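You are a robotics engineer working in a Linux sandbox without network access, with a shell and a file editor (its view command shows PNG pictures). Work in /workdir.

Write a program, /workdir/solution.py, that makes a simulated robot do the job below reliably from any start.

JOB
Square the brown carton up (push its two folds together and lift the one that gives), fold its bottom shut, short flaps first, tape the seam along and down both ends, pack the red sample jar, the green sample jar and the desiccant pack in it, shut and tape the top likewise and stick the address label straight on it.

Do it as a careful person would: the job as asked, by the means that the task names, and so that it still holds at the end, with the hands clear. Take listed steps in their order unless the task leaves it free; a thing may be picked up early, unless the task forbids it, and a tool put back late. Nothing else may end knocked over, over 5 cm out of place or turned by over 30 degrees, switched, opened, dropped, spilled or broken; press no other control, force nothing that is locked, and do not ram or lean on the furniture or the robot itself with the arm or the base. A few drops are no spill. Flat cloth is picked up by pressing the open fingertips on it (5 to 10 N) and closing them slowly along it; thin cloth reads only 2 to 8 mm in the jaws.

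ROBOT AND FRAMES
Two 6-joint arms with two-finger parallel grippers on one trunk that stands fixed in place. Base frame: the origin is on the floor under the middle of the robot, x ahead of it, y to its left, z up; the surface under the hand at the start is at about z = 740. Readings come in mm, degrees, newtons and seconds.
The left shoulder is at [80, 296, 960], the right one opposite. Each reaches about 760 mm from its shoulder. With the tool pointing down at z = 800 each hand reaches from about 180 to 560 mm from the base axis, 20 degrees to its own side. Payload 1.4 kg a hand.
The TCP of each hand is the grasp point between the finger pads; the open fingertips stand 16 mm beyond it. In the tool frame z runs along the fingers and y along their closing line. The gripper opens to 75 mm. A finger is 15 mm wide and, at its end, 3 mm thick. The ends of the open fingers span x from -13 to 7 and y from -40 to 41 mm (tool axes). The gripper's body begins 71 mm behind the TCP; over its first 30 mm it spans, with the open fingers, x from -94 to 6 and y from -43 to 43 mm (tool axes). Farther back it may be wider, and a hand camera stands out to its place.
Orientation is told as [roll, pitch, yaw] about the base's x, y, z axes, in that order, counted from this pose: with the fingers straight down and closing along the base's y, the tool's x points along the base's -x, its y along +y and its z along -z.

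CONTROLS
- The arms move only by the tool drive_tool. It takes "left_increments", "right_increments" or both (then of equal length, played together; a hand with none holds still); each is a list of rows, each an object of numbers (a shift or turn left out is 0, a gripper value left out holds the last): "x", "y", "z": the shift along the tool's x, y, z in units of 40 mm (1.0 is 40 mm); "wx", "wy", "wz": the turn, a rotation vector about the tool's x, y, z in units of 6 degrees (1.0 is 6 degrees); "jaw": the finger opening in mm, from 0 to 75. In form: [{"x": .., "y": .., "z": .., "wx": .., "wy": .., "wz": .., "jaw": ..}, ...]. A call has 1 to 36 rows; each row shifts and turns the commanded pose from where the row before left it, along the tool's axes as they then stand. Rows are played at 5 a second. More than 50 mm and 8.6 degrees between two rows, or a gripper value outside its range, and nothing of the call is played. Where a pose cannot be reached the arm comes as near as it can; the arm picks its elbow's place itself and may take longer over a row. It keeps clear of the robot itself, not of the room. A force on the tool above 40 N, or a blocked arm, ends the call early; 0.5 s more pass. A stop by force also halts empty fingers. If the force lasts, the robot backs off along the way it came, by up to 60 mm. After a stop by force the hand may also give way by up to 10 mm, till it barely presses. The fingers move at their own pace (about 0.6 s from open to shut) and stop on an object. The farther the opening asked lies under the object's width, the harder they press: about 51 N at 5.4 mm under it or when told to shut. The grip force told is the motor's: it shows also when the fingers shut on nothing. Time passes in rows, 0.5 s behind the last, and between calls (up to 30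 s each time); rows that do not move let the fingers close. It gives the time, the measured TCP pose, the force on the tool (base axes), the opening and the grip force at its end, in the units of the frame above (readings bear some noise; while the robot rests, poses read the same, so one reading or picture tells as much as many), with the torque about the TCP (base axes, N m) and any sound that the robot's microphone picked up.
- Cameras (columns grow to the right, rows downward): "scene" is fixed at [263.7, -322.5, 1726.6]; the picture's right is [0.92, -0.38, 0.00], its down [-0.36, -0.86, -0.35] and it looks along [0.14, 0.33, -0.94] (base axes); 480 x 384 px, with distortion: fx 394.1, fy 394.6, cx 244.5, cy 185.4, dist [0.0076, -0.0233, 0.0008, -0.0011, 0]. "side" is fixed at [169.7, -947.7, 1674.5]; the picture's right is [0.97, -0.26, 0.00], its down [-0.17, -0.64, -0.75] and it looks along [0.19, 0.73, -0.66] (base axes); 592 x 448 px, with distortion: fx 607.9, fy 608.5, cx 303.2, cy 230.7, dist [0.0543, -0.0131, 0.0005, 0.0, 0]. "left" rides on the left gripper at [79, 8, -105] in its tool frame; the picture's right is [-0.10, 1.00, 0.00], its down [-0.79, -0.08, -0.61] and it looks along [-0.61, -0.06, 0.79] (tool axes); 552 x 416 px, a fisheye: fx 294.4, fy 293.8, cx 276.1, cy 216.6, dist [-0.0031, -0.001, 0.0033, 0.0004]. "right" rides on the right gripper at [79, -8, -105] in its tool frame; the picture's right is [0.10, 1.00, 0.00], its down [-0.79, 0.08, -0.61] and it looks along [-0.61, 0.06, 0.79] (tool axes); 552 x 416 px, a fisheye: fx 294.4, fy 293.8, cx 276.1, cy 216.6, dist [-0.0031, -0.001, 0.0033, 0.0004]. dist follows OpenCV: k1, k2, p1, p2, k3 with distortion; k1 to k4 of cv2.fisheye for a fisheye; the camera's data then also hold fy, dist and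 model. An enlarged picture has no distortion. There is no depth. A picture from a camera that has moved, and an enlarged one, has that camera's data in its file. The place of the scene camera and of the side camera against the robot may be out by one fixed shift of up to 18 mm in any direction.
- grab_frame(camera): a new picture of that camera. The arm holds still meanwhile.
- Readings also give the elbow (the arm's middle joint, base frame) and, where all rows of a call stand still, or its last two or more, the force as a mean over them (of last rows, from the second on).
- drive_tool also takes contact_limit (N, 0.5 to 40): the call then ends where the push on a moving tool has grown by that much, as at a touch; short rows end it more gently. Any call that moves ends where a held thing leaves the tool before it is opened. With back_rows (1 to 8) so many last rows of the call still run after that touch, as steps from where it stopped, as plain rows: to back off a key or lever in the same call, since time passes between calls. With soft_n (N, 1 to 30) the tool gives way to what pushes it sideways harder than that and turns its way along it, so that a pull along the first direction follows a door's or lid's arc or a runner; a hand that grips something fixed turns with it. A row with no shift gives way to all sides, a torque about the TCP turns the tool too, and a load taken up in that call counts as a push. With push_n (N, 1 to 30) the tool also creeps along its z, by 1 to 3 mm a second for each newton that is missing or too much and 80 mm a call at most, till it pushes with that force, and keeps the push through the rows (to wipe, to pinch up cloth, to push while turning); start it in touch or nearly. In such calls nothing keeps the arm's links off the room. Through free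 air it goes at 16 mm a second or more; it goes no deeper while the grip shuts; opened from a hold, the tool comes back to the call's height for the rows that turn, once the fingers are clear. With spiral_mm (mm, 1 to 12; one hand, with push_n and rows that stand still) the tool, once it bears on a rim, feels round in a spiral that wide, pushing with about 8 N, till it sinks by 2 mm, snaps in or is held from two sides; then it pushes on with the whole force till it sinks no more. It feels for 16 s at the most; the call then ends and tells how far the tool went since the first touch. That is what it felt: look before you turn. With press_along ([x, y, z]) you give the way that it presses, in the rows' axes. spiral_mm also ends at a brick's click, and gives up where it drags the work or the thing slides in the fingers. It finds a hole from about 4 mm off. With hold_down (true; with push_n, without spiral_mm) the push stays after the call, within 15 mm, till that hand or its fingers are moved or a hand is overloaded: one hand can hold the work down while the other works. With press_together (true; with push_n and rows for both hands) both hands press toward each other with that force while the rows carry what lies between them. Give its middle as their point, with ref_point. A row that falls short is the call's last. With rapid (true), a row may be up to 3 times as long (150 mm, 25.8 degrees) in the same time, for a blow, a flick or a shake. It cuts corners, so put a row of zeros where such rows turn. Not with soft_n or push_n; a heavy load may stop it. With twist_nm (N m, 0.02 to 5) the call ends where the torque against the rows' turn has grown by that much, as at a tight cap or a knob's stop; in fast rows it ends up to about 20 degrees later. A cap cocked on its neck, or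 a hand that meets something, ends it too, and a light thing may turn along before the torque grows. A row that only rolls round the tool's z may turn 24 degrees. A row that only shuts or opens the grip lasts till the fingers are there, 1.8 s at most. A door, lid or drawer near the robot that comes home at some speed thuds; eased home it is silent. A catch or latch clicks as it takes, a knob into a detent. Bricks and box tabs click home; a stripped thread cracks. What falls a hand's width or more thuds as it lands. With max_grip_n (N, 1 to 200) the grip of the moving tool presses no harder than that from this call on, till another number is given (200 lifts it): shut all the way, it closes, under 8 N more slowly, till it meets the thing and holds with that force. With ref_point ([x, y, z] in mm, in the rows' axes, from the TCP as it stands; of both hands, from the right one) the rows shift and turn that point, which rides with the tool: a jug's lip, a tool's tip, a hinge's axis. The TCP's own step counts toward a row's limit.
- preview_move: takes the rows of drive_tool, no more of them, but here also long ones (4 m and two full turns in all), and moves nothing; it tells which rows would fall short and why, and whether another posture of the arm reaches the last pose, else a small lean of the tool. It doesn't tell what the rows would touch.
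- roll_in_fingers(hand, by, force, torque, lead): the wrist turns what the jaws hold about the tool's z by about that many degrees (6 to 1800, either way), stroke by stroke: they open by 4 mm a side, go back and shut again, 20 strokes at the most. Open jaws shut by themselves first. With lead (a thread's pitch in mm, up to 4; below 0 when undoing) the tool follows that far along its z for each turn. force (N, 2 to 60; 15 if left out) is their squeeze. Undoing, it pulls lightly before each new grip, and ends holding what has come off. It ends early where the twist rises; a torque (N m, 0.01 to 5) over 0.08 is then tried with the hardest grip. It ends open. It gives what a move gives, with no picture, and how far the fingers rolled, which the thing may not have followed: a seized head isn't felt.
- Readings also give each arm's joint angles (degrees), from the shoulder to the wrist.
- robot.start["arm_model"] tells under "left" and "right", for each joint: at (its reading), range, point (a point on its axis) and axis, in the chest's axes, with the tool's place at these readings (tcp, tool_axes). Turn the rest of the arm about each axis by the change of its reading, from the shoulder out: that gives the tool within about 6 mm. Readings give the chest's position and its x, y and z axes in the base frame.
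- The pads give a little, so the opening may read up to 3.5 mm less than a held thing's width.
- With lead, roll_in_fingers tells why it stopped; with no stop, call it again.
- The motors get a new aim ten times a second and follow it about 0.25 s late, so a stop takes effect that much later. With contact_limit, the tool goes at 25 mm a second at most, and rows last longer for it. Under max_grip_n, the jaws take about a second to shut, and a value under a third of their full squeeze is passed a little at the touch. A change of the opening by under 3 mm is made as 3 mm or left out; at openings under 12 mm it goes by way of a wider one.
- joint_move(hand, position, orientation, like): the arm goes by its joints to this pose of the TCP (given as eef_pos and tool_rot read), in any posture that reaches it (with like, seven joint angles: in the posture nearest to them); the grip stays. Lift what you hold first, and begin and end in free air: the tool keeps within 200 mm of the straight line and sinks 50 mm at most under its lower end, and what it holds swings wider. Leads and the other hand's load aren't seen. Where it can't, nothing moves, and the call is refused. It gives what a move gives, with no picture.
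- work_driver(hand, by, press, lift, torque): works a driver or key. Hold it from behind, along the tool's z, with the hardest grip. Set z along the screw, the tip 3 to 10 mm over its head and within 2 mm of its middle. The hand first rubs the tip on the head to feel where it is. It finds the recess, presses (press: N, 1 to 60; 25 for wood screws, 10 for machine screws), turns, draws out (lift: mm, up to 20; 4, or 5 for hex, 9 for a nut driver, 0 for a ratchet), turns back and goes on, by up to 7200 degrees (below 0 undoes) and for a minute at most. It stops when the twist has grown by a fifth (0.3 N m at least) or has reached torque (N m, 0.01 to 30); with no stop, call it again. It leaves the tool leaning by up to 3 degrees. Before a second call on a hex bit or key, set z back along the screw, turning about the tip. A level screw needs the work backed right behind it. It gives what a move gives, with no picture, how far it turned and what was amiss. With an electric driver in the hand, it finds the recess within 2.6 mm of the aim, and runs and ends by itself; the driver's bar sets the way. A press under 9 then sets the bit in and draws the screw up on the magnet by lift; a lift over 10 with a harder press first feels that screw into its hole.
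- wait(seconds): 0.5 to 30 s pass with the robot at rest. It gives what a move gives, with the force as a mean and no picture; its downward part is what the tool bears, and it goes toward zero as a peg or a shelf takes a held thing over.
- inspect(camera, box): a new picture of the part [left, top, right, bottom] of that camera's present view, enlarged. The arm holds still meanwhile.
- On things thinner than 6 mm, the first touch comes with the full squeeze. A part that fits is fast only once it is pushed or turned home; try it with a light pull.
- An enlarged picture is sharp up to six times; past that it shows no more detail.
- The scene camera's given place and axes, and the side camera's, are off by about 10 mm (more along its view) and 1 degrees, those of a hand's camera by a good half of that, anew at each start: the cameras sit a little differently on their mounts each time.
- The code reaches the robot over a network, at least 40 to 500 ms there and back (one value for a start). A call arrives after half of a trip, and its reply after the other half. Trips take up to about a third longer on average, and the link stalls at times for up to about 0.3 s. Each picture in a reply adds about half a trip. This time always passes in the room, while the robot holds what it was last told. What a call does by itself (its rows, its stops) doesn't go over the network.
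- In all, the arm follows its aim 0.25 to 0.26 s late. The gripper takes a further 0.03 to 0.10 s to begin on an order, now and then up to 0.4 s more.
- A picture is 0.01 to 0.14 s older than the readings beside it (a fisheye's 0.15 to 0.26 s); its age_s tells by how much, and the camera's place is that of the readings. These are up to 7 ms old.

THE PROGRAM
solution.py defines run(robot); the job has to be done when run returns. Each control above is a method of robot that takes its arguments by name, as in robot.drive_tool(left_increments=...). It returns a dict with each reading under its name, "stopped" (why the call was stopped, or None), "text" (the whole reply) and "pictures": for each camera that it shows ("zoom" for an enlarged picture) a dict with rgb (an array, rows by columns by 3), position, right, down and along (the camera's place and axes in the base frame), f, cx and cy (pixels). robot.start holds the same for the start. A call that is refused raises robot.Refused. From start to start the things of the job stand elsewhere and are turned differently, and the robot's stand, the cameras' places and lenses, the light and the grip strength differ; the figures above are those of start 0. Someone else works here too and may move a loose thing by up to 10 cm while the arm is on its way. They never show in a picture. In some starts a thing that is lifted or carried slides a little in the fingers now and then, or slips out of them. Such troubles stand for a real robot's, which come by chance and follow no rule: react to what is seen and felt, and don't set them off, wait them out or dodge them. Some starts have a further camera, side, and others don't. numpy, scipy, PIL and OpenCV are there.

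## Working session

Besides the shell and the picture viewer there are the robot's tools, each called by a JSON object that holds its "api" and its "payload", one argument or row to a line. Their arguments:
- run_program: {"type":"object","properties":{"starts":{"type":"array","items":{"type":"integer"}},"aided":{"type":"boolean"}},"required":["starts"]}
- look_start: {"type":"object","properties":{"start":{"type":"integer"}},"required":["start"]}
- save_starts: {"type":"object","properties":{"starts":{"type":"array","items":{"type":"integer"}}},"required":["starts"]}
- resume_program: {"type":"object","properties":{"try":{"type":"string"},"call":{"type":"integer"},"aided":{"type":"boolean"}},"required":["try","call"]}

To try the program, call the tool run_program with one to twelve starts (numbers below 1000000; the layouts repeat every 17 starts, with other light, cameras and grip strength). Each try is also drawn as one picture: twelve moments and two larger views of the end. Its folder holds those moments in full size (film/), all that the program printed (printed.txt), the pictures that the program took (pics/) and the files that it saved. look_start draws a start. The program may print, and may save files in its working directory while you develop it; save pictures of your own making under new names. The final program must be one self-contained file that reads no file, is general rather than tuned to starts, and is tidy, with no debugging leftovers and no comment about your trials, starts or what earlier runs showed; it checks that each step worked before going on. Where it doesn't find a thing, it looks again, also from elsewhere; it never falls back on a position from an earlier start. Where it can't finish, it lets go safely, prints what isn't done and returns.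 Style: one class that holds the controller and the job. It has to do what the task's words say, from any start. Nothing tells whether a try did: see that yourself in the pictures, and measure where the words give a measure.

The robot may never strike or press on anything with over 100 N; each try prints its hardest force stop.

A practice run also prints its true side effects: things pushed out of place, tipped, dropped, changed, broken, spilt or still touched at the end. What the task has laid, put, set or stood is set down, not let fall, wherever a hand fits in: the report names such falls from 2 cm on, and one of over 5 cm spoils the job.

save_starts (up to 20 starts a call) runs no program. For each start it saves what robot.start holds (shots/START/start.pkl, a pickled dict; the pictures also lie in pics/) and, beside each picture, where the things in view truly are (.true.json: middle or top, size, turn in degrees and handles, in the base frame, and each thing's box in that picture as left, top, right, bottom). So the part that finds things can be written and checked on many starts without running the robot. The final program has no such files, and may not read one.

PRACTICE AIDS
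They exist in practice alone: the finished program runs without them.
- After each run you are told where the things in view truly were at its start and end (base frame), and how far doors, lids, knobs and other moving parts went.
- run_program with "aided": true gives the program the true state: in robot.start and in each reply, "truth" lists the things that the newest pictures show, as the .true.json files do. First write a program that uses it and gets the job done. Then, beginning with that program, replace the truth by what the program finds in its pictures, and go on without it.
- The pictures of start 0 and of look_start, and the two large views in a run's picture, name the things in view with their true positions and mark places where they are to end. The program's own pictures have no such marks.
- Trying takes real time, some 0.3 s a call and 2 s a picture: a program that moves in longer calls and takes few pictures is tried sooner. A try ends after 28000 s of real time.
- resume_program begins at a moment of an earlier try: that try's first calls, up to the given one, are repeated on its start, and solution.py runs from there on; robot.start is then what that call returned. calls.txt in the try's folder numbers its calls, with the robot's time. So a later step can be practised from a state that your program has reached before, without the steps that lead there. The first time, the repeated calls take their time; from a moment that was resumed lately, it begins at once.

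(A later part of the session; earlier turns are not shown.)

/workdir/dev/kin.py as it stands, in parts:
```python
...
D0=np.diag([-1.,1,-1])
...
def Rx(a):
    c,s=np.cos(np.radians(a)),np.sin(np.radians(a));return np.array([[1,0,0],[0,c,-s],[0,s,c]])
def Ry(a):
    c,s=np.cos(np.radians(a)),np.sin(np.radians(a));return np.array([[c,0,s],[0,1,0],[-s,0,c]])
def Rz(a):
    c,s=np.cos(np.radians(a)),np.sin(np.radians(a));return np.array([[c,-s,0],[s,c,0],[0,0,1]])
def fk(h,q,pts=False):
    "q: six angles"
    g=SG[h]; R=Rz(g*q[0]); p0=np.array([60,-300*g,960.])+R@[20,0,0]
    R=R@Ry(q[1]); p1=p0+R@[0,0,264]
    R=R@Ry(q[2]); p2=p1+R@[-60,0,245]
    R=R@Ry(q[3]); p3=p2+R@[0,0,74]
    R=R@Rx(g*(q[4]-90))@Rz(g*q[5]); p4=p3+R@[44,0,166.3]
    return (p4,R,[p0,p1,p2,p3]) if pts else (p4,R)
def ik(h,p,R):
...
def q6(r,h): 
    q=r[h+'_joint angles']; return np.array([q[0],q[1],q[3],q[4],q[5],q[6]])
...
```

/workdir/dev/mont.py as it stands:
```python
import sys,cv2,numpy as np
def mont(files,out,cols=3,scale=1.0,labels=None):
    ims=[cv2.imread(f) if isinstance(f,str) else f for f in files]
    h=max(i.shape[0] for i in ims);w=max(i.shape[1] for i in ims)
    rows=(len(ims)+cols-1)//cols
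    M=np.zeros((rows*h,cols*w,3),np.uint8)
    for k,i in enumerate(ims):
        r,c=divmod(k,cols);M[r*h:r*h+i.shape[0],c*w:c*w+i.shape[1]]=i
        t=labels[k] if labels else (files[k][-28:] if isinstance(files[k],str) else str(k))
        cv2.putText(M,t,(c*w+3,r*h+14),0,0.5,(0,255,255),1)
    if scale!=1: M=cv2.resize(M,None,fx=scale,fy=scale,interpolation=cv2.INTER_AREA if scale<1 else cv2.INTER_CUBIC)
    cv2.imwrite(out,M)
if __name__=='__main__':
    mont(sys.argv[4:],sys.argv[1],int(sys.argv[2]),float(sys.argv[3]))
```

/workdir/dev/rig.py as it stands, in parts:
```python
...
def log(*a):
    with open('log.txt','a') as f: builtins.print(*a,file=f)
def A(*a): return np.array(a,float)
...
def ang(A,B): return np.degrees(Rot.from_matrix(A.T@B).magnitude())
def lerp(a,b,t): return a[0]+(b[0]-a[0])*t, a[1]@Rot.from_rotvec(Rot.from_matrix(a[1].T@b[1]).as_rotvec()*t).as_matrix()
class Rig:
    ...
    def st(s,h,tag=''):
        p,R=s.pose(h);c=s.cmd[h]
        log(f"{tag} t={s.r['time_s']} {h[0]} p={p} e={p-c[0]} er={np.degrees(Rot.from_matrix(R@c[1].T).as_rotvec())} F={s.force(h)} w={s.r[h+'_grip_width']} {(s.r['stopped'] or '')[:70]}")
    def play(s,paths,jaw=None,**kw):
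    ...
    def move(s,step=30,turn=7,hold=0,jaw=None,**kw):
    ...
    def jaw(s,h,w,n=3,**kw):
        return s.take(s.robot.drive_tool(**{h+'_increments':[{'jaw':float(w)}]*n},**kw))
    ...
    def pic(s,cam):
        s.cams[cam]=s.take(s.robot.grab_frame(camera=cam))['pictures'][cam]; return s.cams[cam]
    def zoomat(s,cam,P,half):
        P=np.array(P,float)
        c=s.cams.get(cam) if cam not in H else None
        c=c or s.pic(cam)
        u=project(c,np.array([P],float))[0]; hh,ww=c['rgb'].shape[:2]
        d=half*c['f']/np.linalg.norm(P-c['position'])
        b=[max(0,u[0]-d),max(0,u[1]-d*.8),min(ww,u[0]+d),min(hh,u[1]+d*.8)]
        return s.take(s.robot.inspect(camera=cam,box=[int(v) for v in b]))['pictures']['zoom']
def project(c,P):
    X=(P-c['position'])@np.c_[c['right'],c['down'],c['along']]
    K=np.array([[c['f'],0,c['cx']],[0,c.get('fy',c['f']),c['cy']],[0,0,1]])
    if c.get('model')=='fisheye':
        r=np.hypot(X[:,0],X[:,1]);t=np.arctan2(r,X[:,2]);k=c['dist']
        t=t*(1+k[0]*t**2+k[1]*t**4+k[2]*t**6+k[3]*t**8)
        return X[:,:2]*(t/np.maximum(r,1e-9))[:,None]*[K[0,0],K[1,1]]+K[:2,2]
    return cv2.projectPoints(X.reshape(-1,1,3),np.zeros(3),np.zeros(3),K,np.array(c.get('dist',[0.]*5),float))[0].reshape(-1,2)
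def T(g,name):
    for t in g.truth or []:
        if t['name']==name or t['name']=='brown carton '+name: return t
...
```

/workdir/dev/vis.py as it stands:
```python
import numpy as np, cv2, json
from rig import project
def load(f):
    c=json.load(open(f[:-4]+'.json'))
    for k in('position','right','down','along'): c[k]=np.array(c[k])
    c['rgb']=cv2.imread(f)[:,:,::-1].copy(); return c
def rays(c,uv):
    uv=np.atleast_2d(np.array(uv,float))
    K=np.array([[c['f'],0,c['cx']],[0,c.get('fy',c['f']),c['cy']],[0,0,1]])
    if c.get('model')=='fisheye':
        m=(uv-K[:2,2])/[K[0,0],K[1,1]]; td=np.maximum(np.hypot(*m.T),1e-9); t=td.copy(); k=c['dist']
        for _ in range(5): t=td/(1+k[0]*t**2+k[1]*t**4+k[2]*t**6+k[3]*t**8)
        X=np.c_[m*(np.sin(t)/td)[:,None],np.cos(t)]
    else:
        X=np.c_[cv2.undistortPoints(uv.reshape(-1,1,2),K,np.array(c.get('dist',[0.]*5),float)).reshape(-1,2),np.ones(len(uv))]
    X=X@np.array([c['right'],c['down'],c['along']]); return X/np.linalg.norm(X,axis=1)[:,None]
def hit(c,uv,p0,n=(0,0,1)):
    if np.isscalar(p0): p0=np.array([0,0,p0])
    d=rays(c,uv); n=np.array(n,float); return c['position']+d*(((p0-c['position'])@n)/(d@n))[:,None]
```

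View /workdir/start0/pics/000_scene.png

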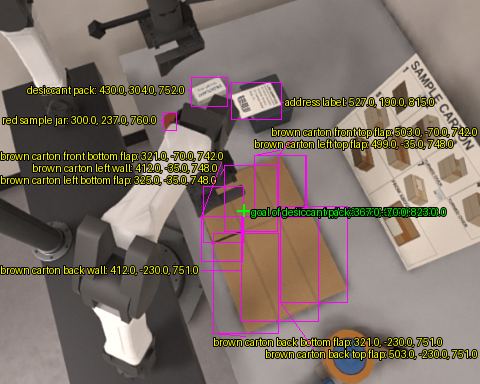

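View /workdir/start0/pics/000_side.png

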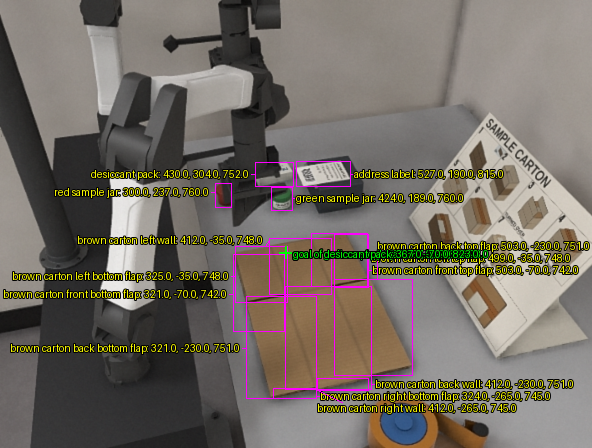

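```bash
cd /workdir; ls shots/0 shots/0/pics; python3 - <<'E'
import json,glob
d=json.load(open('shots/0/pics/000_side.true.json'))
for t in d if isinstance(d,list) else d.items(): print(t)
E
cat runs/012_start0/calls.txt; cat runs/012_start0/printed.txt | tail -30; ls runs/002_start2/pics runs/003_start2/pics runs/004_start2/pics runs/005_start0/pics
```

```text
shots/0:
pics
start.pkl

shots/0/pics:
000_left.json
000_left.png
000_left.true.json
000_right.json
000_right.png
000_right.true.json
000_scene.json
000_scene.png
000_scene.true.json
000_side.json
000_side.png
000_side.true.json
('time_s', 0.0)
('things', [{'name': 'brown carton', 'centre': [412.0, -70.0, 742.0], 'size': [230.0, 101.0, 4.0], 'yaw': -90.0, 'tilt': 0, 'foot_top_z': [740.0, 743.0]}, {'name': 'red sample jar', 'centre': [300.0, 237.0, 760.0], 'size': [50.0, 50.0, 40.0], 'yaw': 121.0, 'tilt': 0, 'foot_top_z': [740.0, 780.0], 'box': [215, 183, 231, 207]}, {'name': 'brown carton inside', 'top': [367.0, -70.0, 823.0], 'size': [218.0, 148.0], 'yaw': -90.0}, {'name': 'green sample jar', 'centre': [424.0, 189.0, 760.0], 'size': [50.0, 50.0, 40.0], 'yaw': -6.0, 'tilt': 0, 'foot_top_z': [740.0, 780.0], 'box': [271, 187, 292, 210]}, {'name': 'desiccant pack', 'centre': [430.0, 304.0, 752.0], 'size': [90.0, 48.0, 24.0], 'yaw': -174.0, 'tilt': 0, 'foot_top_z': [740.0, 764.0], 'box': [255, 162, 293, 186]}, {'name': 'address label', 'centre': [527.0, 190.0, 815.0], 'size': [76.0, 114.0, 0.0], 'yaw': -90.0, 'tilt': 0, 'foot_top_z': [814.0, 816.0], 'box': [296, 161, 350, 186]}, {'name': 'brown carton left bottom flap', 'centre': [325.0, -35.0, 748.0], 'handles': [[292.0, -61.0, 749.0]], 'moves': 'turns', 'axis': [0.0, -1.0, 0.03], 'pivot': [365.0, -35.0, 748.0], 'now': 0.0, 'shut_open': [90.0, 0.0], 'box': [235, 246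, 287, 302]}, {'name': 'brown carton front bottom flap', 'centre': [321.0, -70.0, 742.0], 'handles': [[288.0, -33.0, 742.0]], 'moves': 'turns', 'axis': [0.0, 1.0, 0.0], 'pivot': [361.0, -70.0, 742.0], 'now': 0.0, 'shut_open': [90.0, 0.0], 'box': [233, 254, 284, 331]}, {'name': 'brown carton left wall', 'centre': [412.0, -35.0, 748.0], 'moves': 'turns', 'axis': [-1.0, 0.0, 0.0], 'pivot': [412.0, -115.0, 749.0], 'now': 2.0, 'shut_open': [90.0, 0.0], 'box': [269, 238, 331, 294]}, {'name': 'brown carton back bottom flap', 'centre': [321.0, -230.0, 751.0], 'handles': [[288.0, -267.0, 751.0]], 'moves': 'turns', 'axis': [0.0, -1.0, 0.0], 'pivot': [361.0, -230.0, 751.0], 'now': 0.0, 'shut_open': [90.0, 0.0], 'box': [246, 296, 316, 398]}, {'name': 'brown carton right bottom flap', 'centre': [324.0, -265.0, 745.0], 'handles': [[292.0, -239.0, 744.0]], 'moves': 'turns', 'axis': [0.0, 1.0, -0.03], 'pivot': [365.0, -265.0, 745.0], 'now': -0.0, 'shut_open': [90.0, 0.0], 'box': [273, 388, 316, 398]}, {'name': 'brown carton back wall', 'centre': [412.0, -230.0, 751.0], 'moves': 'turns', 'axis': [-1.0, 0.0, 0.0], 'pivot': [412.0, -345.0, 749.0], 'now': 178.0, 'shut_open': [90.0, 0.0], 'box': [285, 286, 371, 389]}, {'name': 'brown carton left top flap', 'centre': [499.0, -35.0, 748.0], 'handles': [[532.0, -35.0, 748.0]], 'moves': 'turns', 'axis': [0.0, 1.0, -0.03], 'pivot': [459.0, -35.0, 748.0], 'now': 0.0, 'shut_open': [90.0, 0.0], 'box': [311, 233, 367, 286]}, {'name': 'brown carton front top flap', 'centre': [503.0, -70.0, 742.0], 'handles': [[536.0, -70.0, 742.0]], 'moves': 'turns', 'axis': [0.0, -1.0, 0.0], 'pivot': [463.0, -70.0, 742.0], 'now': 0.0, 'shut_open': [90.0, 0.0], 'box': [334, 234, 368, 287]}, {'name': 'brown carton right wall', 'centre': [412.0, -265.0, 745.0], 'moves':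 'turns', 'axis': [-1.0, 0.0, 0.0], 'pivot': [412.0, -185.0, 743.0], 'now': 2.0, 'shut_open': [90.0, 0.0], 'box': [317, 378, 368, 390]}, {'name': 'brown carton back top flap', 'centre': [503.0, -230.0, 751.0], 'handles': [[536.0, -230.0, 751.0]], 'moves': 'turns', 'axis': [0.0, 1.0, 0.0], 'pivot': [463.0, -230.0, 751.0], 'now': 0.0, 'shut_open': [90.0, 0.0], 'box': [334, 279, 412, 375]}])
1 3.2 s drive_tool
2 5.7 s drive_tool
3 7.5 s drive_tool
4 9.6 s drive_tool
5 11.3 s drive_tool
6 12.7 s drive_tool
7 14.0 s drive_tool
8 15.4 s drive_tool
9 16.9 s drive_tool
10 18.5 s drive_tool
11 19.8 s drive_tool
12 19.9 s grab_frame
13 21.3 s drive_tool
14 22.5 s drive_tool
15 23.8 s drive_tool
16 25.0 s drive_tool
17 28.7 s wait
18 28.8 s grab_frame
runs/002_start2/pics:
000_left.json
000_left.png
000_right.json
000_right.png
000_scene.json
000_scene.png
000_side.json
000_side.png
001_zoom.json
001_zoom.png
002_zoom.json
002_zoom.png
003_zoom.json
003_zoom.png
004_side.json
004_side.png

runs/003_start2/pics:
000_left.json
000_left.png
000_right.json
000_right.png
000_scene.json
000_scene.png
000_side.json
000_side.png
001_zoom.json
001_zoom.png
002_zoom.json
002_zoom.png
003_zoom.json
003_zoom.png
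004_zoom.json
004_zoom.png
005_zoom.json
005_zoom.png
006_zoom.json
006_zoom.png
007_zoom.json
007_zoom.png
008_zoom.json
008_zoom.png
009_zoom.json
009_zoom.png
010_zoom.json
010_zoom.png
012_zoom.json
012_zoom.png

runs/004_start2/pics:
000_left.json
000_left.png
000_right.json
000_right.png
000_scene.json
000_scene.png
000_side.json
000_side.png
028_zoom.json
028_zoom.png
029_zoom.json
029_zoom.png
032_zoom.json
032_zoom.png
033_zoom.json
033_zoom.png
034_zoom.json
034_zoom.png
035_zoom.json
035_zoom.png
036_left.json
036_left.png
037_right.json
037_right.png

runs/005_start0/pics:
000_left.json
000_left.png
000_right.json
000_right.png
000_scene.json
000_scene.png
000_side.json
000_side.png
004_zoom.json
004_zoom.png
006_zoom.json
006_zoom.png
007_zoom.json
007_zoom.png
009_zoom.json
009_zoom.png
010_zoom.json
010_zoom.png
011_right.json
011_right.png
021_side.json
021_side.png
024_side.json
024_side.png
027_side.json
027_side.png
029_side.json
029_side.png
031_side.json
031_side.png
033_side.json
033_side.png
036_side.json
036_side.png
038_side.json
038_side.png
041_side.json
041_side.png
043_side.json
043_side.png
```

```bash
cd /workdir; python3 dev/mont.py /tmp/m1.png 4 0.7 runs/003_start2/pics/0*_zoom.png; python3 dev/mont.py /tmp/m2.png 3 0.8 runs/004_start2/pics/0*_zoom.png runs/004_start2/pics/03[67]*t.png; python3 -c "
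import json
d=json.load(open('shots/0/pics/000_right.true.json'))
print([t['name'] for t in d['things']])
import glob
for f in glob.glob('shots/*/pics/*.true.json'):
    for t in json.load(open(f))['things']:
        if 'tape' in t['name']: print(f[6:],t)
" | cut -c1-260 | sort | head -40
```

```text
10/pics/000_left.true.json {'name': 'blue tape gun', 'centre': [470.0, -398.0, 769.0], 'size': [307.0, 125.0, 58.0], 'yaw': 2.0, 'tilt': 0, 'foot_top_z': [740.0, 798.0], 'handles': [[378.0, -419.0, 769.0]], 'box': [-53, 183, 34, 311]}
10/pics/000_right.true.json {'name': 'blue tape gun', 'centre': [470.0, -398.0, 769.0], 'size': [307.0, 125.0, 58.0], 'yaw': 2.0, 'tilt': 0, 'foot_top_z': [740.0, 798.0], 'handles': [[378.0, -419.0, 769.0]], 'box': [15, 115, 124, 303]}
10/pics/000_scene.true.json {'name': 'blue tape gun', 'centre': [470.0, -398.0, 769.0], 'size': [307.0, 125.0, 58.0], 'yaw': 2.0, 'tilt': 0, 'foot_top_z': [740.0, 798.0], 'handles': [[378.0, -419.0, 769.0]], 'box': [367, 114, 414, 205]}
10/pics/000_side.true.json {'name': 'blue tape gun', 'centre': [470.0, -398.0, 769.0], 'size': [307.0, 125.0, 58.0], 'yaw': 2.0, 'tilt': 0, 'foot_top_z': [740.0, 798.0], 'handles': [[378.0, -419.0, 769.0]], 'box': [73, 160, 171, 270]}
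3/pics/000_left.true.json {'name': 'blue tape gun', 'centre': [423.0, -504.0, 769.0], 'size': [307.0, 125.0, 58.0], 'yaw': 0.0, 'tilt': 0, 'foot_top_z': [740.0, 798.0], 'handles': [[329.0, -522.0, 769.0]], 'box': [-59, 203, -31, 267]}
3/pics/000_right.true.json {'name': 'blue tape gun', 'centre': [423.0, -504.0, 769.0], 'size': [307.0, 125.0, 58.0], 'yaw': 0.0, 'tilt': 0, 'foot_top_z': [740.0, 798.0], 'handles': [[329.0, -522.0, 769.0]], 'box': [-13, 30, 125, 260]}
3/pics/000_scene.true.json {'name': 'blue tape gun', 'centre': [423.0, -504.0, 769.0], 'size': [307.0, 125.0, 58.0], 'yaw': 0.0, 'tilt': 0, 'foot_top_z': [740.0, 798.0], 'handles': [[329.0, -522.0, 769.0]], 'box': [301, -15, 337, 9]}
3/pics/000_side.true.json {'name': 'blue tape gun', 'centre': [423.0, -504.0, 769.0], 'size': [307.0, 125.0, 58.0], 'yaw': 0.0, 'tilt': 0, 'foot_top_z': [740.0, 798.0], 'handles': [[329.0, -522.0, 769.0]], 'box': [178, 381, 307, 452]}
['brown carton', 'red sample jar', 'brown carton inside', 'green sample jar', 'desiccant pack', 'address label', 'brown carton left bottom flap', 'brown carton front bottom flap', 'brown carton left wall', 'brown carton back bottom flap', 'brown carton right b
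```

View /tmp/m1.png

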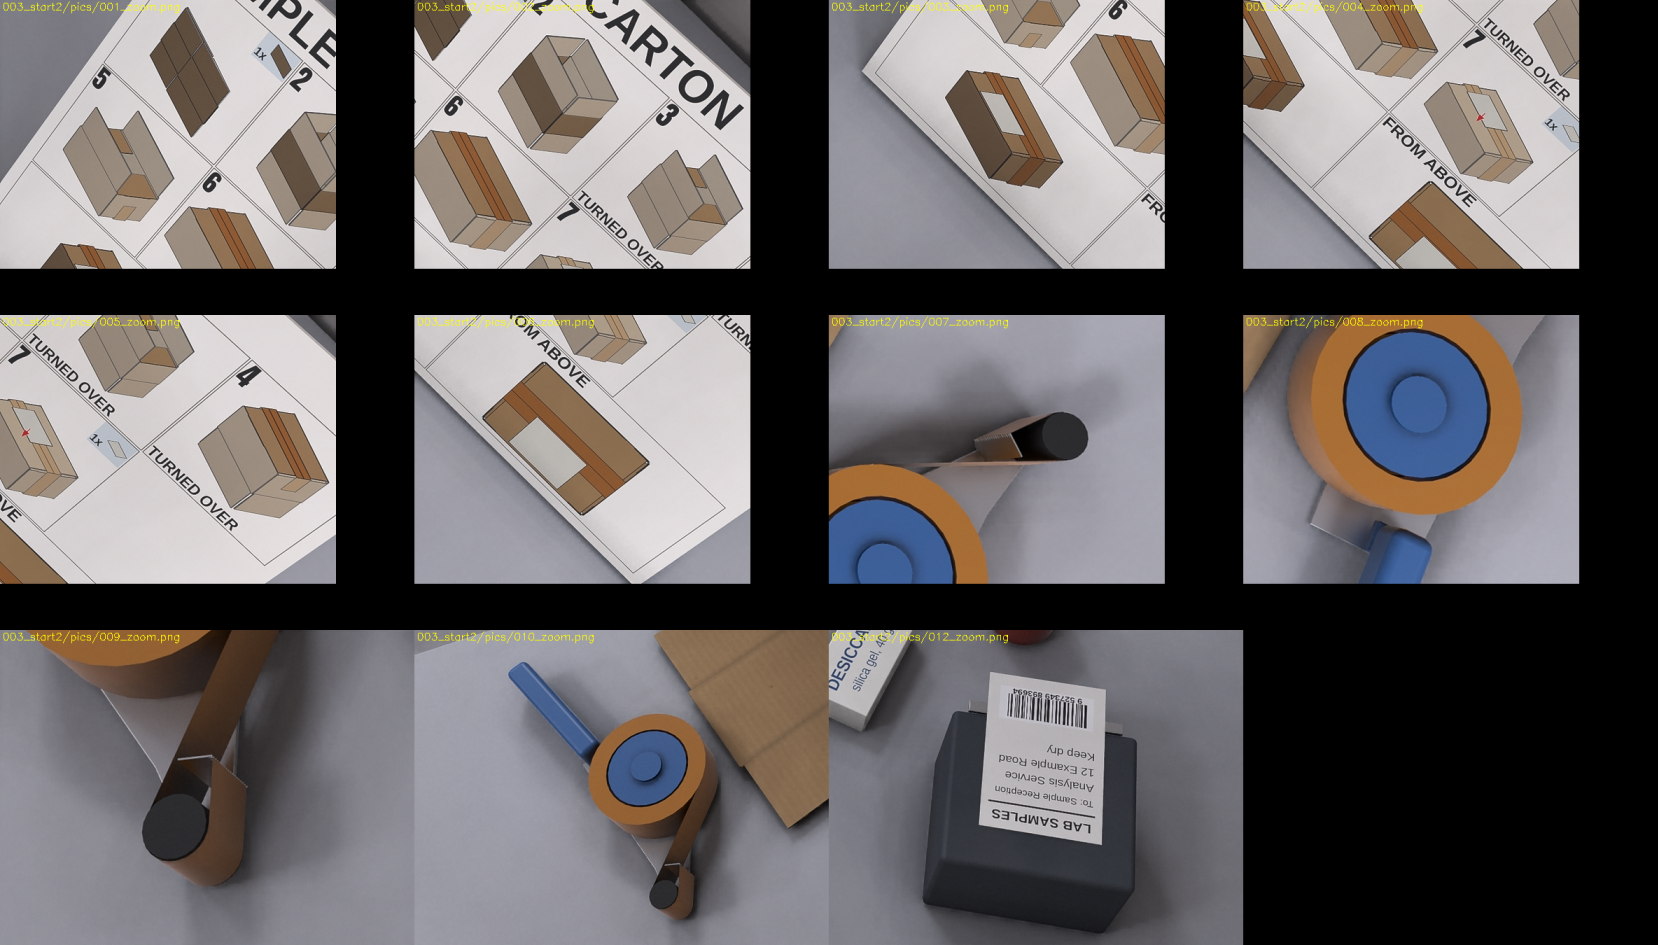

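View /tmp/m2.png

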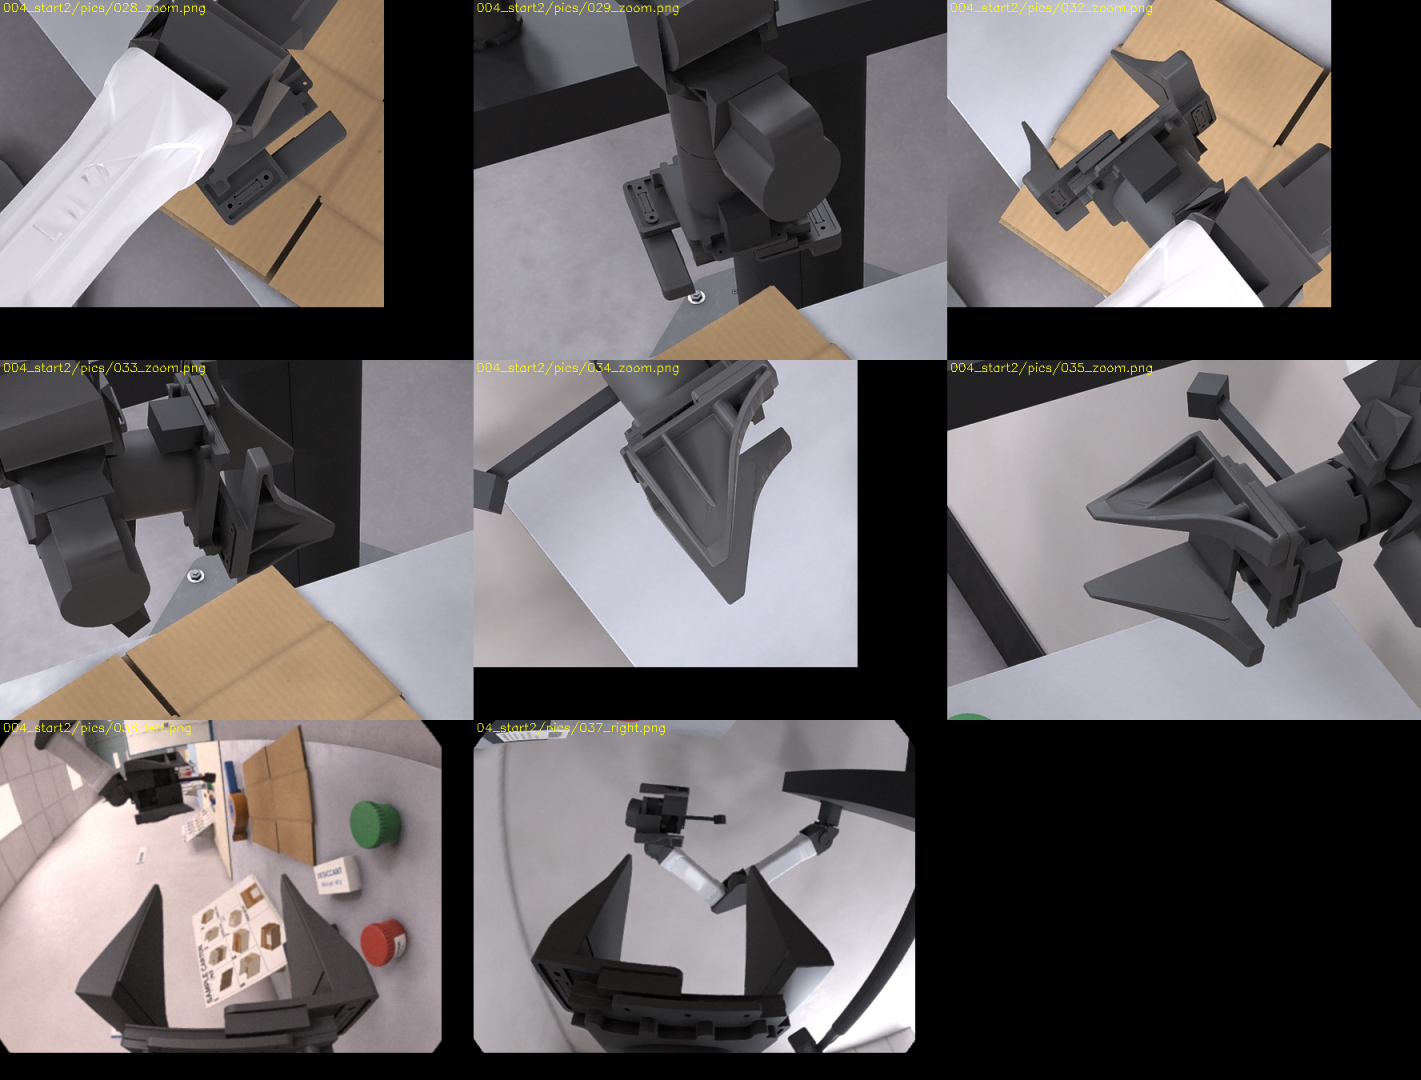

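```bash
cd /workdir; cat >> dev/vis.py <<'E'
def ortho(c,o,u,v,w,h,s=2.0,grid=0):
    "view of the plane o+a*u+b*v, a in w, b in h (b upward)"
    a,b=np.meshgrid(np.arange(w[0],w[1],1/s),np.arange(h[1],h[0],-1/s))
    P=np.array(o,float)+a[...,None]*np.array(u,float)+b[...,None]*np.array(v,float)
    uv=project(c,P.reshape(-1,3)).reshape(*a.shape,2).astype(np.float32)
    im=cv2.remap(c['rgb'],uv[...,0],uv[...,1],cv2.INTER_LINEAR)[:,:,::-1].copy()
    if grid:
        for x in range(int(np.ceil(w[0]/grid))*grid,int(w[1]),grid):
            X=int((x-w[0])*s); im[::3,X]=(0,255,0); cv2.putText(im,str(x),(X+1,10),0,.33,(0,255,255))
        for y in range(int(np.ceil(h[0]/grid))*grid+grid*(h[0]%grid==0),int(h[1]),grid):
            Y=int((h[1]-y)*s); im[Y,::3]=(0,255,0); cv2.putText(im,str(y),(0,Y-1),0,.33,(0,255,255))
    return im
E
cat > solution.py <<'E'
import sys; sys.path.insert(0,'/workdir/dev')
from rig import *
def run(robot):
    g=Rig(robot)
    g.move(right=(A(330,-400,980),Rz(-10)@D0)); g.pic('right')
    t=T(g,'blue tape gun'); log(t)
    c=A(*t['centre']); Rg=Rz(t['yaw'])
    R=Rg@Ry(25)@D0
    for x in(20,110):
        cam=c+Rg@A(x,0,230); p=cam-R@A(79,-8,-105)
        if ik('right',p,R)[1]<1: R=Rg@Ry(10)@D0; p=cam-R@A(79,-8,-105)
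        try: g.move(right=(p,R),hold=2)
        except RuntimeError: continue
        g.pic('right'); g.zoomat('right',c+Rg@A(x,0,0),170 if x<50 else 60)
    R=Rg@D0; h=A(*t['handles'][0])
    g.move(right=(h+A(0,0,70),R),jaw=60,hold=1); g.st('right'); g.pic('right')
    g.move(right=(h+A(0,0,0),R),step=8,hold=1); g.st('right'); g.pic('right')
    g.jaw('right',0,5); g.st('right'); log(T(g,'blue tape gun'),g.r['right_gripper_force'])
    g.move(right=(h+A(0,0,100),R),step=12,hold=3); g.st('right');g.pic('right'); log(T(g,'blue tape gun'),g.r['right_torque'])
    g.pic('side')
E
cd dev; python3 -c "
from rig import *
for x,a in((456,25),(546,25),(546,10),(546,0)):
    R=Rz(10)@Ry(a)@D0; p=A(x,-480,1000)-R@A(79,-8,-105); print(p,ik('right',p,R))
"
```

```text
[ 481.4 -467.4  871.5] (array([-15.6,  78.7,  13.8, 110.4, 100.5, -23.5]), np.float64(-53.76671907257207))
[ 571.4 -467.4  871.5] (array([-13.5,  80.2,  13.8, 109.2,  99.7, -21.5]), np.float64(-139.81872254307245))
[ 603.3 -461.8  882.9] (array([-13.7,  76.3,  13.8,  99.1,  94. , -23.3]), np.float64(-126.06948148449919))
[ 622.4 -458.4  895. ] (array([-14. ,  73.8,  13.8,  92.4,  90. , -24. ]), np.float64(-112.89770919391253))
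```

```bash
cd /workdir; cat > solution.py <<'E'
import sys; sys.path.insert(0,'/workdir/dev')
from rig import *
def run(robot):
    g=Rig(robot)
    g.move(right=(A(330,-400,980),Rz(-10)@D0)); g.pic('right')
    t=T(g,'blue tape gun'); log(t)
    c=A(*t['centre']); Rg=Rz(t['yaw'])
    R=Rg@D0
    for x,z in((30,150),(90,110)):
        p=c+Rg@A(x,0,z)
        g.move(right=(p,R),hold=2)
        g.pic('right'); g.zoomat('right',c+Rg@A(x+30,0,0),150 if x<50 else 60)
    R=Rg@D0; h=A(*t['handles'][0])
    g.move(right=[(h+A(0,0,140),R),(h+A(0,0,70),R)],jaw=60,hold=1); g.st('right'); g.pic('right')
    g.move(right=(h+A(0,0,0),R),step=8,hold=1); g.st('right'); g.pic('right')
    g.jaw('right',0,5); g.st('right'); log(T(g,'blue tape gun'),g.r['right_gripper_force'])
    g.move(right=(h+A(0,0,100),R),step=12,hold=3); g.st('right');g.pic('right'); log(T(g,'blue tape gun'),g.r['right_torque'])
    g.pic('side')
E
cd dev; python3 -c "
from rig import *
for x,z in((30,150),(90,110)):
    R=Rz(10)@D0; p=A(436,-486,769)+Rz(10)@A(x,0,z); print(p,ik('right',p,R))
"
```

```text
[ 465.5 -480.8  919. ] (array([-21.1,  53.6,  40.4,  86. ,  90. , -31.1]), np.float64(2.024375207898146))
[ 524.6 -470.4  879. ] (array([-17.8,  72.8,  13.8,  93.5,  90. , -27.8]), np.float64(-21.300568956882216))
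```

{"api": "run_program", "payload": {
  "starts": [0],
  "aided": true
}}

```text
start 0: the program crashed; ended at 6 s after 6 calls; force stops 0; side effects: none; picture: runs/013_start0/film.png
truly, at the start (base frame, mm): brown carton middle [412.0, -70.0, 742.0], turned -90.0 degrees; red sample jar middle [300.0, 237.0, 760.0], turned 121.0 degrees; brown carton inside top [367.0, -70.0, 823.0], turned -90.0 degrees; green sample jar middle [424.0, 189.0, 760.0], turned -6.0 degrees; desiccant pack middle [430.0, 304.0, 752.0], turned -174.0 degrees; address label middle [527.0, 190.0, 815.0], turned -90.0 degrees; brown carton left bottom flap middle [325.0, -35.0, 748.0], turned to 0.0 degrees (shut 90.0, open 0.0); brown carton front bottom flap middle [321.0, -70.0, 742.0], turned to 0.0 degrees (shut 90.0, open 0.0); brown carton left wall middle [412.0, -35.0, 748.0], turned to 2.0 degrees (shut 90.0, open 0.0); brown carton back bottom flap middle [321.0, -230.0, 751.0], turned to 0.0 degrees (shut 90.0, open 0.0); brown carton right bottom flap middle [324.0, -265.0, 745.0], turned to -0.0 degrees (shut 90.0, open 0.0); brown carton back wall middle [412.0, -230.0, 751.0], turned to 178.0 degrees (shut 90.0, open 0.0); brown carton left top flap middle [499.0, -35.0, 748.0], turned to 0.0 degrees (shut 90.0, open 0.0); brown carton front top flap middle [503.0, -70.0, 742.0], turned to 0.0 degrees (shut 90.0, open 0.0); brown carton right wall middle [412.0, -265.0, 745.0], turned to 2.0 degrees (shut 90.0, open 0.0); brown carton back top flap middle [503.0, -230.0, 751.0], turned to 0.0 degrees (shut 90.0, open 0.0)
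truly, at the end (base frame, mm): brown carton middle [412.0, -70.0, 742.0], turned -90.0 degrees; red sample jar middle [300.0, 237.0, 760.0], turned 121.0 degrees; brown carton inside top [367.0, -70.0, 823.0], turned -90.0 degrees; green sample jar middle [424.0, 189.0, 760.0], turned -6.0 degrees; desiccant pack middle [430.0, 304.0, 752.0], turned -174.0 degrees; address label middle [527.0, 190.0, 815.0], turned -90.0 degrees; blue tape gun middle [436.0, -486.0, 769.0], turned 10.0 degrees; brown carton right top flap middle [499.0, -265.0, 745.0], turned to -0.0 degrees (shut 90.0, open 0.0); brown carton right wall middle [412.0, -265.0, 745.0], turned to 2.0 degrees (shut 90.0, open 0.0); brown carton back top flap middle [503.0, -230.0, 751.0], turned to 0.0 degrees (shut 90.0, open 0.0); brown carton back wall middle [412.0, -230.0, 751.0], turned to 178.0 degrees (shut 90.0, open 0.0); brown carton right bottom flap middle [324.0, -265.0, 745.0], turned to -0.0 degrees (shut 90.0, open 0.0); brown carton back bottom flap middle [321.0, -230.0, 751.0], turned to 0.0 degrees (shut 90.0, open 0.0); label feeder middle [553.0, 190.0, 777.0], turned -90.0 degrees; brown carton left bottom flap middle [325.0, -35.0, 748.0], turned to 0.0 degrees (shut 90.0, open 0.0); brown carton left wall middle [412.0, -35.0, 748.0], turned to 2.0 degrees (shut 90.0, open 0.0)
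truly, parts that move: brown carton left bottom flap turns from 90 (shut) to 0 (open) degrees: 0 at the start, 0 to 0 on the way, 0 at the end; brown carton front bottom flap turns from 90 (shut) to 0 (open) degrees: 0 at the start, 0 to 0 on the way, 0 at the end; brown carton left wall turns from 90 (shut) to 0 (open) degrees: 2 at the start, 2 to 2 on the way, 2 at the end; brown carton back bottom flap turns from 90 (shut) to 0 (open) degrees: 0 at the start, 0 to 0 on the way, 0 at the end; brown carton right bottom flap turns from 90 (shut) to 0 (open) degrees: -0 at the start, -0 to -0 on the way, -0 at the end; brown carton back wall turns from 90 (shut) to 0 (open) degrees: 178 at the start, 178 to 178 on the way, 178 at the end; brown carton left top flap turns from 90 (shut) to 0 (open) degrees: 0 at the start, 0 to 0 on the way, 0 at the end; brown carton front top flap turns from 90 (shut) to 0 (open) degrees: 0 at the start, 0 to 0 on the way, 0 at the end
Traceback (most recent call last):
  File "solution.py", line 11, in run
    g.move(right=(p,R),hold=2)
    ~~~~~~^^^^^^^^^^^^^^^^^^^^
  File "/workdir/dev/rig.py", line 63, in move
    return s.play(paths,jaw,**kw)
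           ~~~~~~^^^^^^^^^^^^^^^^
  File "/workdir/dev/rig.py", line 35, in play
    if m<0.5: log('UNREACHABLE',h,p,R2rpy(R),q); raise RuntimeError('unreachable')
                                                 ^^^^^^^^^^^^^^^^^^^^^^^^^^^^^^^^^
RuntimeError: unreachable
```

```bash
cd /workdir; cat > solution.py <<'E'
import sys; sys.path.insert(0,'/workdir/dev')
from rig import *
def run(robot):
    g=Rig(robot)
    g.move(right=(A(330,-400,980),Rz(-10)@D0)); g.pic('right')
    t=T(g,'blue tape gun'); log(t)
    c=A(*t['centre']); Rg=Rz(t['yaw'])
    R=Rg@D0
    for x,z in((0,150),(55,100)):
        p=c+Rg@A(x,0,z)
        g.move(right=(p,R),hold=2)
        g.pic('right'); g.zoomat('right',c+Rg@A(0 if x<50 else 120,0,0),150 if x<50 else 60)
    G=Ry(-25)@D0
    R=Rg@G; h=A(*t['handles'][0])
    g.move(right=[(h+A(0,0,140),R),(h+A(0,0,70),R)],jaw=60,hold=1); g.st('right'); g.pic('right')
    g.move(right=(h+A(0,0,0),R),step=8,hold=1); g.st('right'); g.pic('right')
    g.jaw('right',0,5); g.st('right'); log(T(g,'blue tape gun'),g.r['right_gripper_force'])
    g.move(right=(h+A(0,0,100),R),step=12,hold=3); g.st('right');g.pic('right'); log(T(g,'blue tape gun'),g.r['right_torque'])
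    g.pic('side')
    U=lambda hd,lean: Rz(hd)@Rx(90)@Rz(-(90-lean))
    g.move(right=[(A(330,-450,1000),R),(A(330,-200,1050),U(0,30)@G)],hold=3); g.st('right');g.pic('right'); log(T(g,'blue tape gun'),g.r['right_torque'],q6(g.r,'right'))
    g.pic('side');g.pic('scene')
E
cd dev; python3 -c "
from rig import *
G=Ry(-25)@D0
U=lambda hd,lean: Rz(hd)@Rx(90)@Rz(-(90-lean))
print(U(0,30))
for x,z in((0,150),(55,100)):
    R=Rz(10)@D0; p=A(436,-486,769)+Rz(10)@A(x,0,z); print(p,ik('right',p,R))
for t in np.linspace(0,1,6): print(ik('right',*lerp((A(330,-450,1000),Rz(10)@G),(A(330,-200,1050),U(0,30)@G),t)))
"
```

```text
[[ 0.5  0.9  0. ]
 [-0.   0.  -1. ]
 [-0.9  0.5  0. ]]
[ 436. -486.  919.] (array([-23. ,  44.1,  57.5,  78.4,  90. , -33. ]), np.float64(9.573323389054295))
[ 490.2 -476.4  869. ] (array([-19.6,  61.2,  37.5,  81.3,  90. , -29.6]), np.float64(6.693777298897572))
(array([-32.9,  -2.1, 102.4,  60.9,  73.3, -40.1]), np.float64(27.09338459348966))
(array([-29. ,   5.5,  92.3,  75.2,  69. , -23.2]), np.float64(12.80505004724131))
(array([-26.5,  10.9,  88.4,  84.4,  60.7,  -8.3]), np.float64(3.6281499197344402))
(array([-24.3,  12.7,  91.8,  87.6,  49.6,   5.9]), np.float64(0.41293011895437814))
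(array([-21.1,  10.5, 102. ,  83.7,  36.3,  22.2]), np.float64(4.263299340102307))
(array([-15.2,   2.1, 118.7,  64.5,  21.6,  51.8]), np.float64(19.566095959532817))
```

```bash
cd /workdir; cat >> dev/rig.py <<'E'
def jgo(g,step=35,turn=7.5,hold=0,jaw=None,**kw):
    "joint-space interpolation played as rows"
    tg={h:kw.pop(h) for h in H if h in kw}; Q={}
    for h,t in tg.items():
        q,m=ik(h,*t)
        if m<.5: log('UNREACHABLE',h,t[0],q); raise RuntimeError('unreachable')
        Q[h]=(ik(h,*g.cmd[h])[0],q)
    n=1
    while True:
        P={h:[fk(h,a+(b-a)*i/n) for i in range(n+1)] for h,(a,b) in Q.items()}
        if all(np.linalg.norm(a[0]-b[0])<=step and ang(a[1],b[1])<=turn for p in P.values() for a,b in zip(p,p[1:])): break
        n+=1
    return g.play({h:p[1:]+[p[-1]]*hold for h,p in P.items()},jaw,**kw)
E
sed -i 's/    g.move(right=\[(A(330,-450,1000),R),(A(330,-200,1050),U(0,30)@G)\],hold=3);/    g.move(right=(A(330,-450,1000),R)); jgo(g,right=(A(330,-200,1050),U(0,30)@G),hold=3);/' solution.py
```

```text
(no output)
```

{"api": "run_program", "payload": {
  "starts": [0],
  "aided": true
}}

```text
start 0: the program ran to its end; ended at 27 s after 23 calls; force stops 0; side effects: parcel gun is still touched; picture: runs/014_start0/film.png
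truly, at the start (base frame, mm): brown carton middle [412.0, -70.0, 742.0], turned -90.0 degrees; red sample jar middle [300.0, 237.0, 760.0], turned 121.0 degrees; brown carton inside top [367.0, -70.0, 823.0], turned -90.0 degrees; green sample jar middle [424.0, 189.0, 760.0], turned -6.0 degrees; desiccant pack middle [430.0, 304.0, 752.0], turned -174.0 degrees; address label middle [527.0, 190.0, 815.0], turned -90.0 degrees; brown carton left bottom flap middle [325.0, -35.0, 748.0], turned to 0.0 degrees (shut 90.0, open 0.0); brown carton front bottom flap middle [321.0, -70.0, 742.0], turned to 0.0 degrees (shut 90.0, open 0.0); brown carton left wall middle [412.0, -35.0, 748.0], turned to 2.0 degrees (shut 90.0, open 0.0); brown carton back bottom flap middle [321.0, -230.0, 751.0], turned to 0.0 degrees (shut 90.0, open 0.0); brown carton right bottom flap middle [324.0, -265.0, 745.0], turned to -0.0 degrees (shut 90.0, open 0.0); brown carton back wall middle [412.0, -230.0, 751.0], turned to 178.0 degrees (shut 90.0, open 0.0); brown carton left top flap middle [499.0, -35.0, 748.0], turned to 0.0 degrees (shut 90.0, open 0.0); brown carton front top flap middle [503.0, -70.0, 742.0], turned to 0.0 degrees (shut 90.0, open 0.0); brown carton right wall middle [412.0, -265.0, 745.0], turned to 2.0 degrees (shut 90.0, open 0.0); brown carton back top flap middle [503.0, -230.0, 751.0], turned to 0.0 degrees (shut 90.0, open 0.0)
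truly, at the end (base frame, mm): brown carton middle [412.0, -70.0, 742.0], turned -90.0 degrees; red sample jar middle [300.0, 237.0, 760.0], turned 121.0 degrees; brown carton inside top [367.0, -70.0, 823.0], turned -90.0 degrees; green sample jar middle [424.0, 189.0, 760.0], turned -6.0 degrees; desiccant pack middle [430.0, 304.0, 752.0], turned -174.0 degrees; address label middle [527.0, 190.0, 815.0], turned -90.0 degrees; blue tape gun middle [383.0, -206.0, 953.0], turned -16.0 degrees; brown carton back bottom flap middle [321.0, -230.0, 751.0], turned to 0.0 degrees (shut 90.0, open 0.0); brown carton back wall middle [412.0, -230.0, 751.0], turned to 178.0 degrees (shut 90.0, open 0.0); brown carton right bottom flap middle [324.0, -265.0, 745.0], turned to -0.0 degrees (shut 90.0, open 0.0); brown carton right wall middle [412.0, -265.0, 745.0], turned to 2.0 degrees (shut 90.0, open 0.0); brown carton front bottom flap middle [321.0, -70.0, 742.0], turned to 0.0 degrees (shut 90.0, open 0.0); brown carton left bottom flap middle [325.0, -35.0, 748.0], turned to 0.0 degrees (shut 90.0, open 0.0); brown carton back top flap middle [503.0, -230.0, 751.0], turned to 0.0 degrees (shut 90.0, open 0.0); brown carton left wall middle [412.0, -35.0, 748.0], turned to 2.0 degrees (shut 90.0, open 0.0); brown carton right top flap middle [499.0, -265.0, 745.0], turned to -0.0 degrees (shut 90.0, open 0.0)
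truly, parts that move: brown carton left bottom flap turns from 90 (shut) to 0 (open) degrees: 0 at the start, 0 to 0 on the way, 0 at the end; brown carton front bottom flap turns from 90 (shut) to 0 (open) degrees: 0 at the start, 0 to 0 on the way, 0 at the end; brown carton left wall turns from 90 (shut) to 0 (open) degrees: 2 at the start, 2 to 2 on the way, 2 at the end; brown carton back bottom flap turns from 90 (shut) to 0 (open) degrees: 0 at the start, 0 to 0 on the way, 0 at the end; brown carton right bottom flap turns from 90 (shut) to 0 (open) degrees: -0 at the start, -0 to -0 on the way, -0 at the end; brown carton back wall turns from 90 (shut) to 0 (open) degrees: 178 at the start, 178 to 178 on the way, 178 at the end; brown carton left top flap turns from 90 (shut) to 0 (open) degrees: 0 at the start, 0 to 0 on the way, 0 at the end; brown carton front top flap turns from 90 (shut) to 0 (open) degrees: 0 at the start, 0 to 0 on the way, 0 at the end
```

```bash
cd /workdir; cat runs/014_start0/log.txt; ls runs/014_start0/pics/*.png; cd runs/014_start0/pics; python3 /workdir/dev/mont.py /tmp/m.png 4 0.75 $(ls *.png | grep -v ^000)
```

```text
{'name': 'blue tape gun', 'centre': [436.0, -486.0, 769.0], 'size': [307.0, 125.0, 58.0], 'yaw': 10.0, 'tilt': 0, 'foot_top_z': [740.0, 798.0], 'handles': [[347.0, -519.0, 769.0]]}
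 t=11.1 r p=[ 346.7 -520.1  842.5] e=[-0.3 -1.1  3.5] er=[-0.5  0.2 -0.2] F=[ 1.6 -0.2  1.3] w=60.0 
 t=14.0 r p=[ 348.9 -521.5  773.8] e=[ 1.9 -2.5  4.8] er=[-0.6  0.1 -0.2] F=[-0.4  0.4  1.2] w=60.0 
 t=16.3 r p=[ 349.9 -521.7  772.8] e=[ 2.9 -2.7  3.8] er=[-0.9 -0.5 -0.1] F=[-0.   0.1  0.9] w=21.8 
{'name': 'blue tape gun', 'centre': [435.0, -475.0, 769.0], 'size': [307.0, 125.0, 58.0], 'yaw': 12.0, 'tilt': 1, 'foot_top_z': [739.0, 799.0], 'handles': [[347.0, -511.0, 770.0]]} 50.9
 t=19.3 r p=[ 330.8 -511.6  851.1] e=[-16.2   7.4 -17.9] er=[ 1.5  4.5 -0.4] F=[ 0.1  0.4 -6.3] w=21.8 
{'name': 'blue tape gun', 'centre': [414.0, -465.0, 840.0], 'size': [307.0, 125.0, 58.0], 'yaw': 12.0, 'tilt': 6, 'foot_top_z': [794.0, 885.0], 'handles': [[326.0, -501.0, 848.0]]} [-0.12, 0.33, -0.02]
 t=26.1 r p=[ 327.  -202.3 1033.8] e=[ -3.   -2.3 -16.2] er=[-3.9  3.9 -0. ] F=[ 0.5 -1.4 -2.6] w=21.8 
{'name': 'blue tape gun', 'centre': [383.0, -206.0, 953.0], 'size': [307.0, 125.0, 58.0], 'yaw': -16.0, 'tilt': 82, 'foot_top_z': [785.0, 1121.0], 'handles': [[327.0, -196.0, 1030.0]]} [-0.03, 0.31, 0.02] [-15.3   2.7 119.1  65.1  26.3  53. ]
runs/014_start0/pics/000_left.png
runs/014_start0/pics/000_right.png
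runs/014_start0/pics/000_scene.png
runs/014_start0/pics/000_side.png
runs/014_start0/pics/002_right.png
runs/014_start0/pics/005_right.png
runs/014_start0/pics/006_right.png
runs/014_start0/pics/007_zoom.png
runs/014_start0/pics/009_right.png
runs/014_start0/pics/010_right.png
runs/014_start0/pics/011_zoom.png
runs/014_start0/pics/014_right.png
runs/014_start0/pics/016_right.png
runs/014_start0/pics/020_right.png
runs/014_start0/pics/021_side.png
runs/014_start0/pics/025_right.png
runs/014_start0/pics/026_side.png
runs/014_start0/pics/028_scene.png
```

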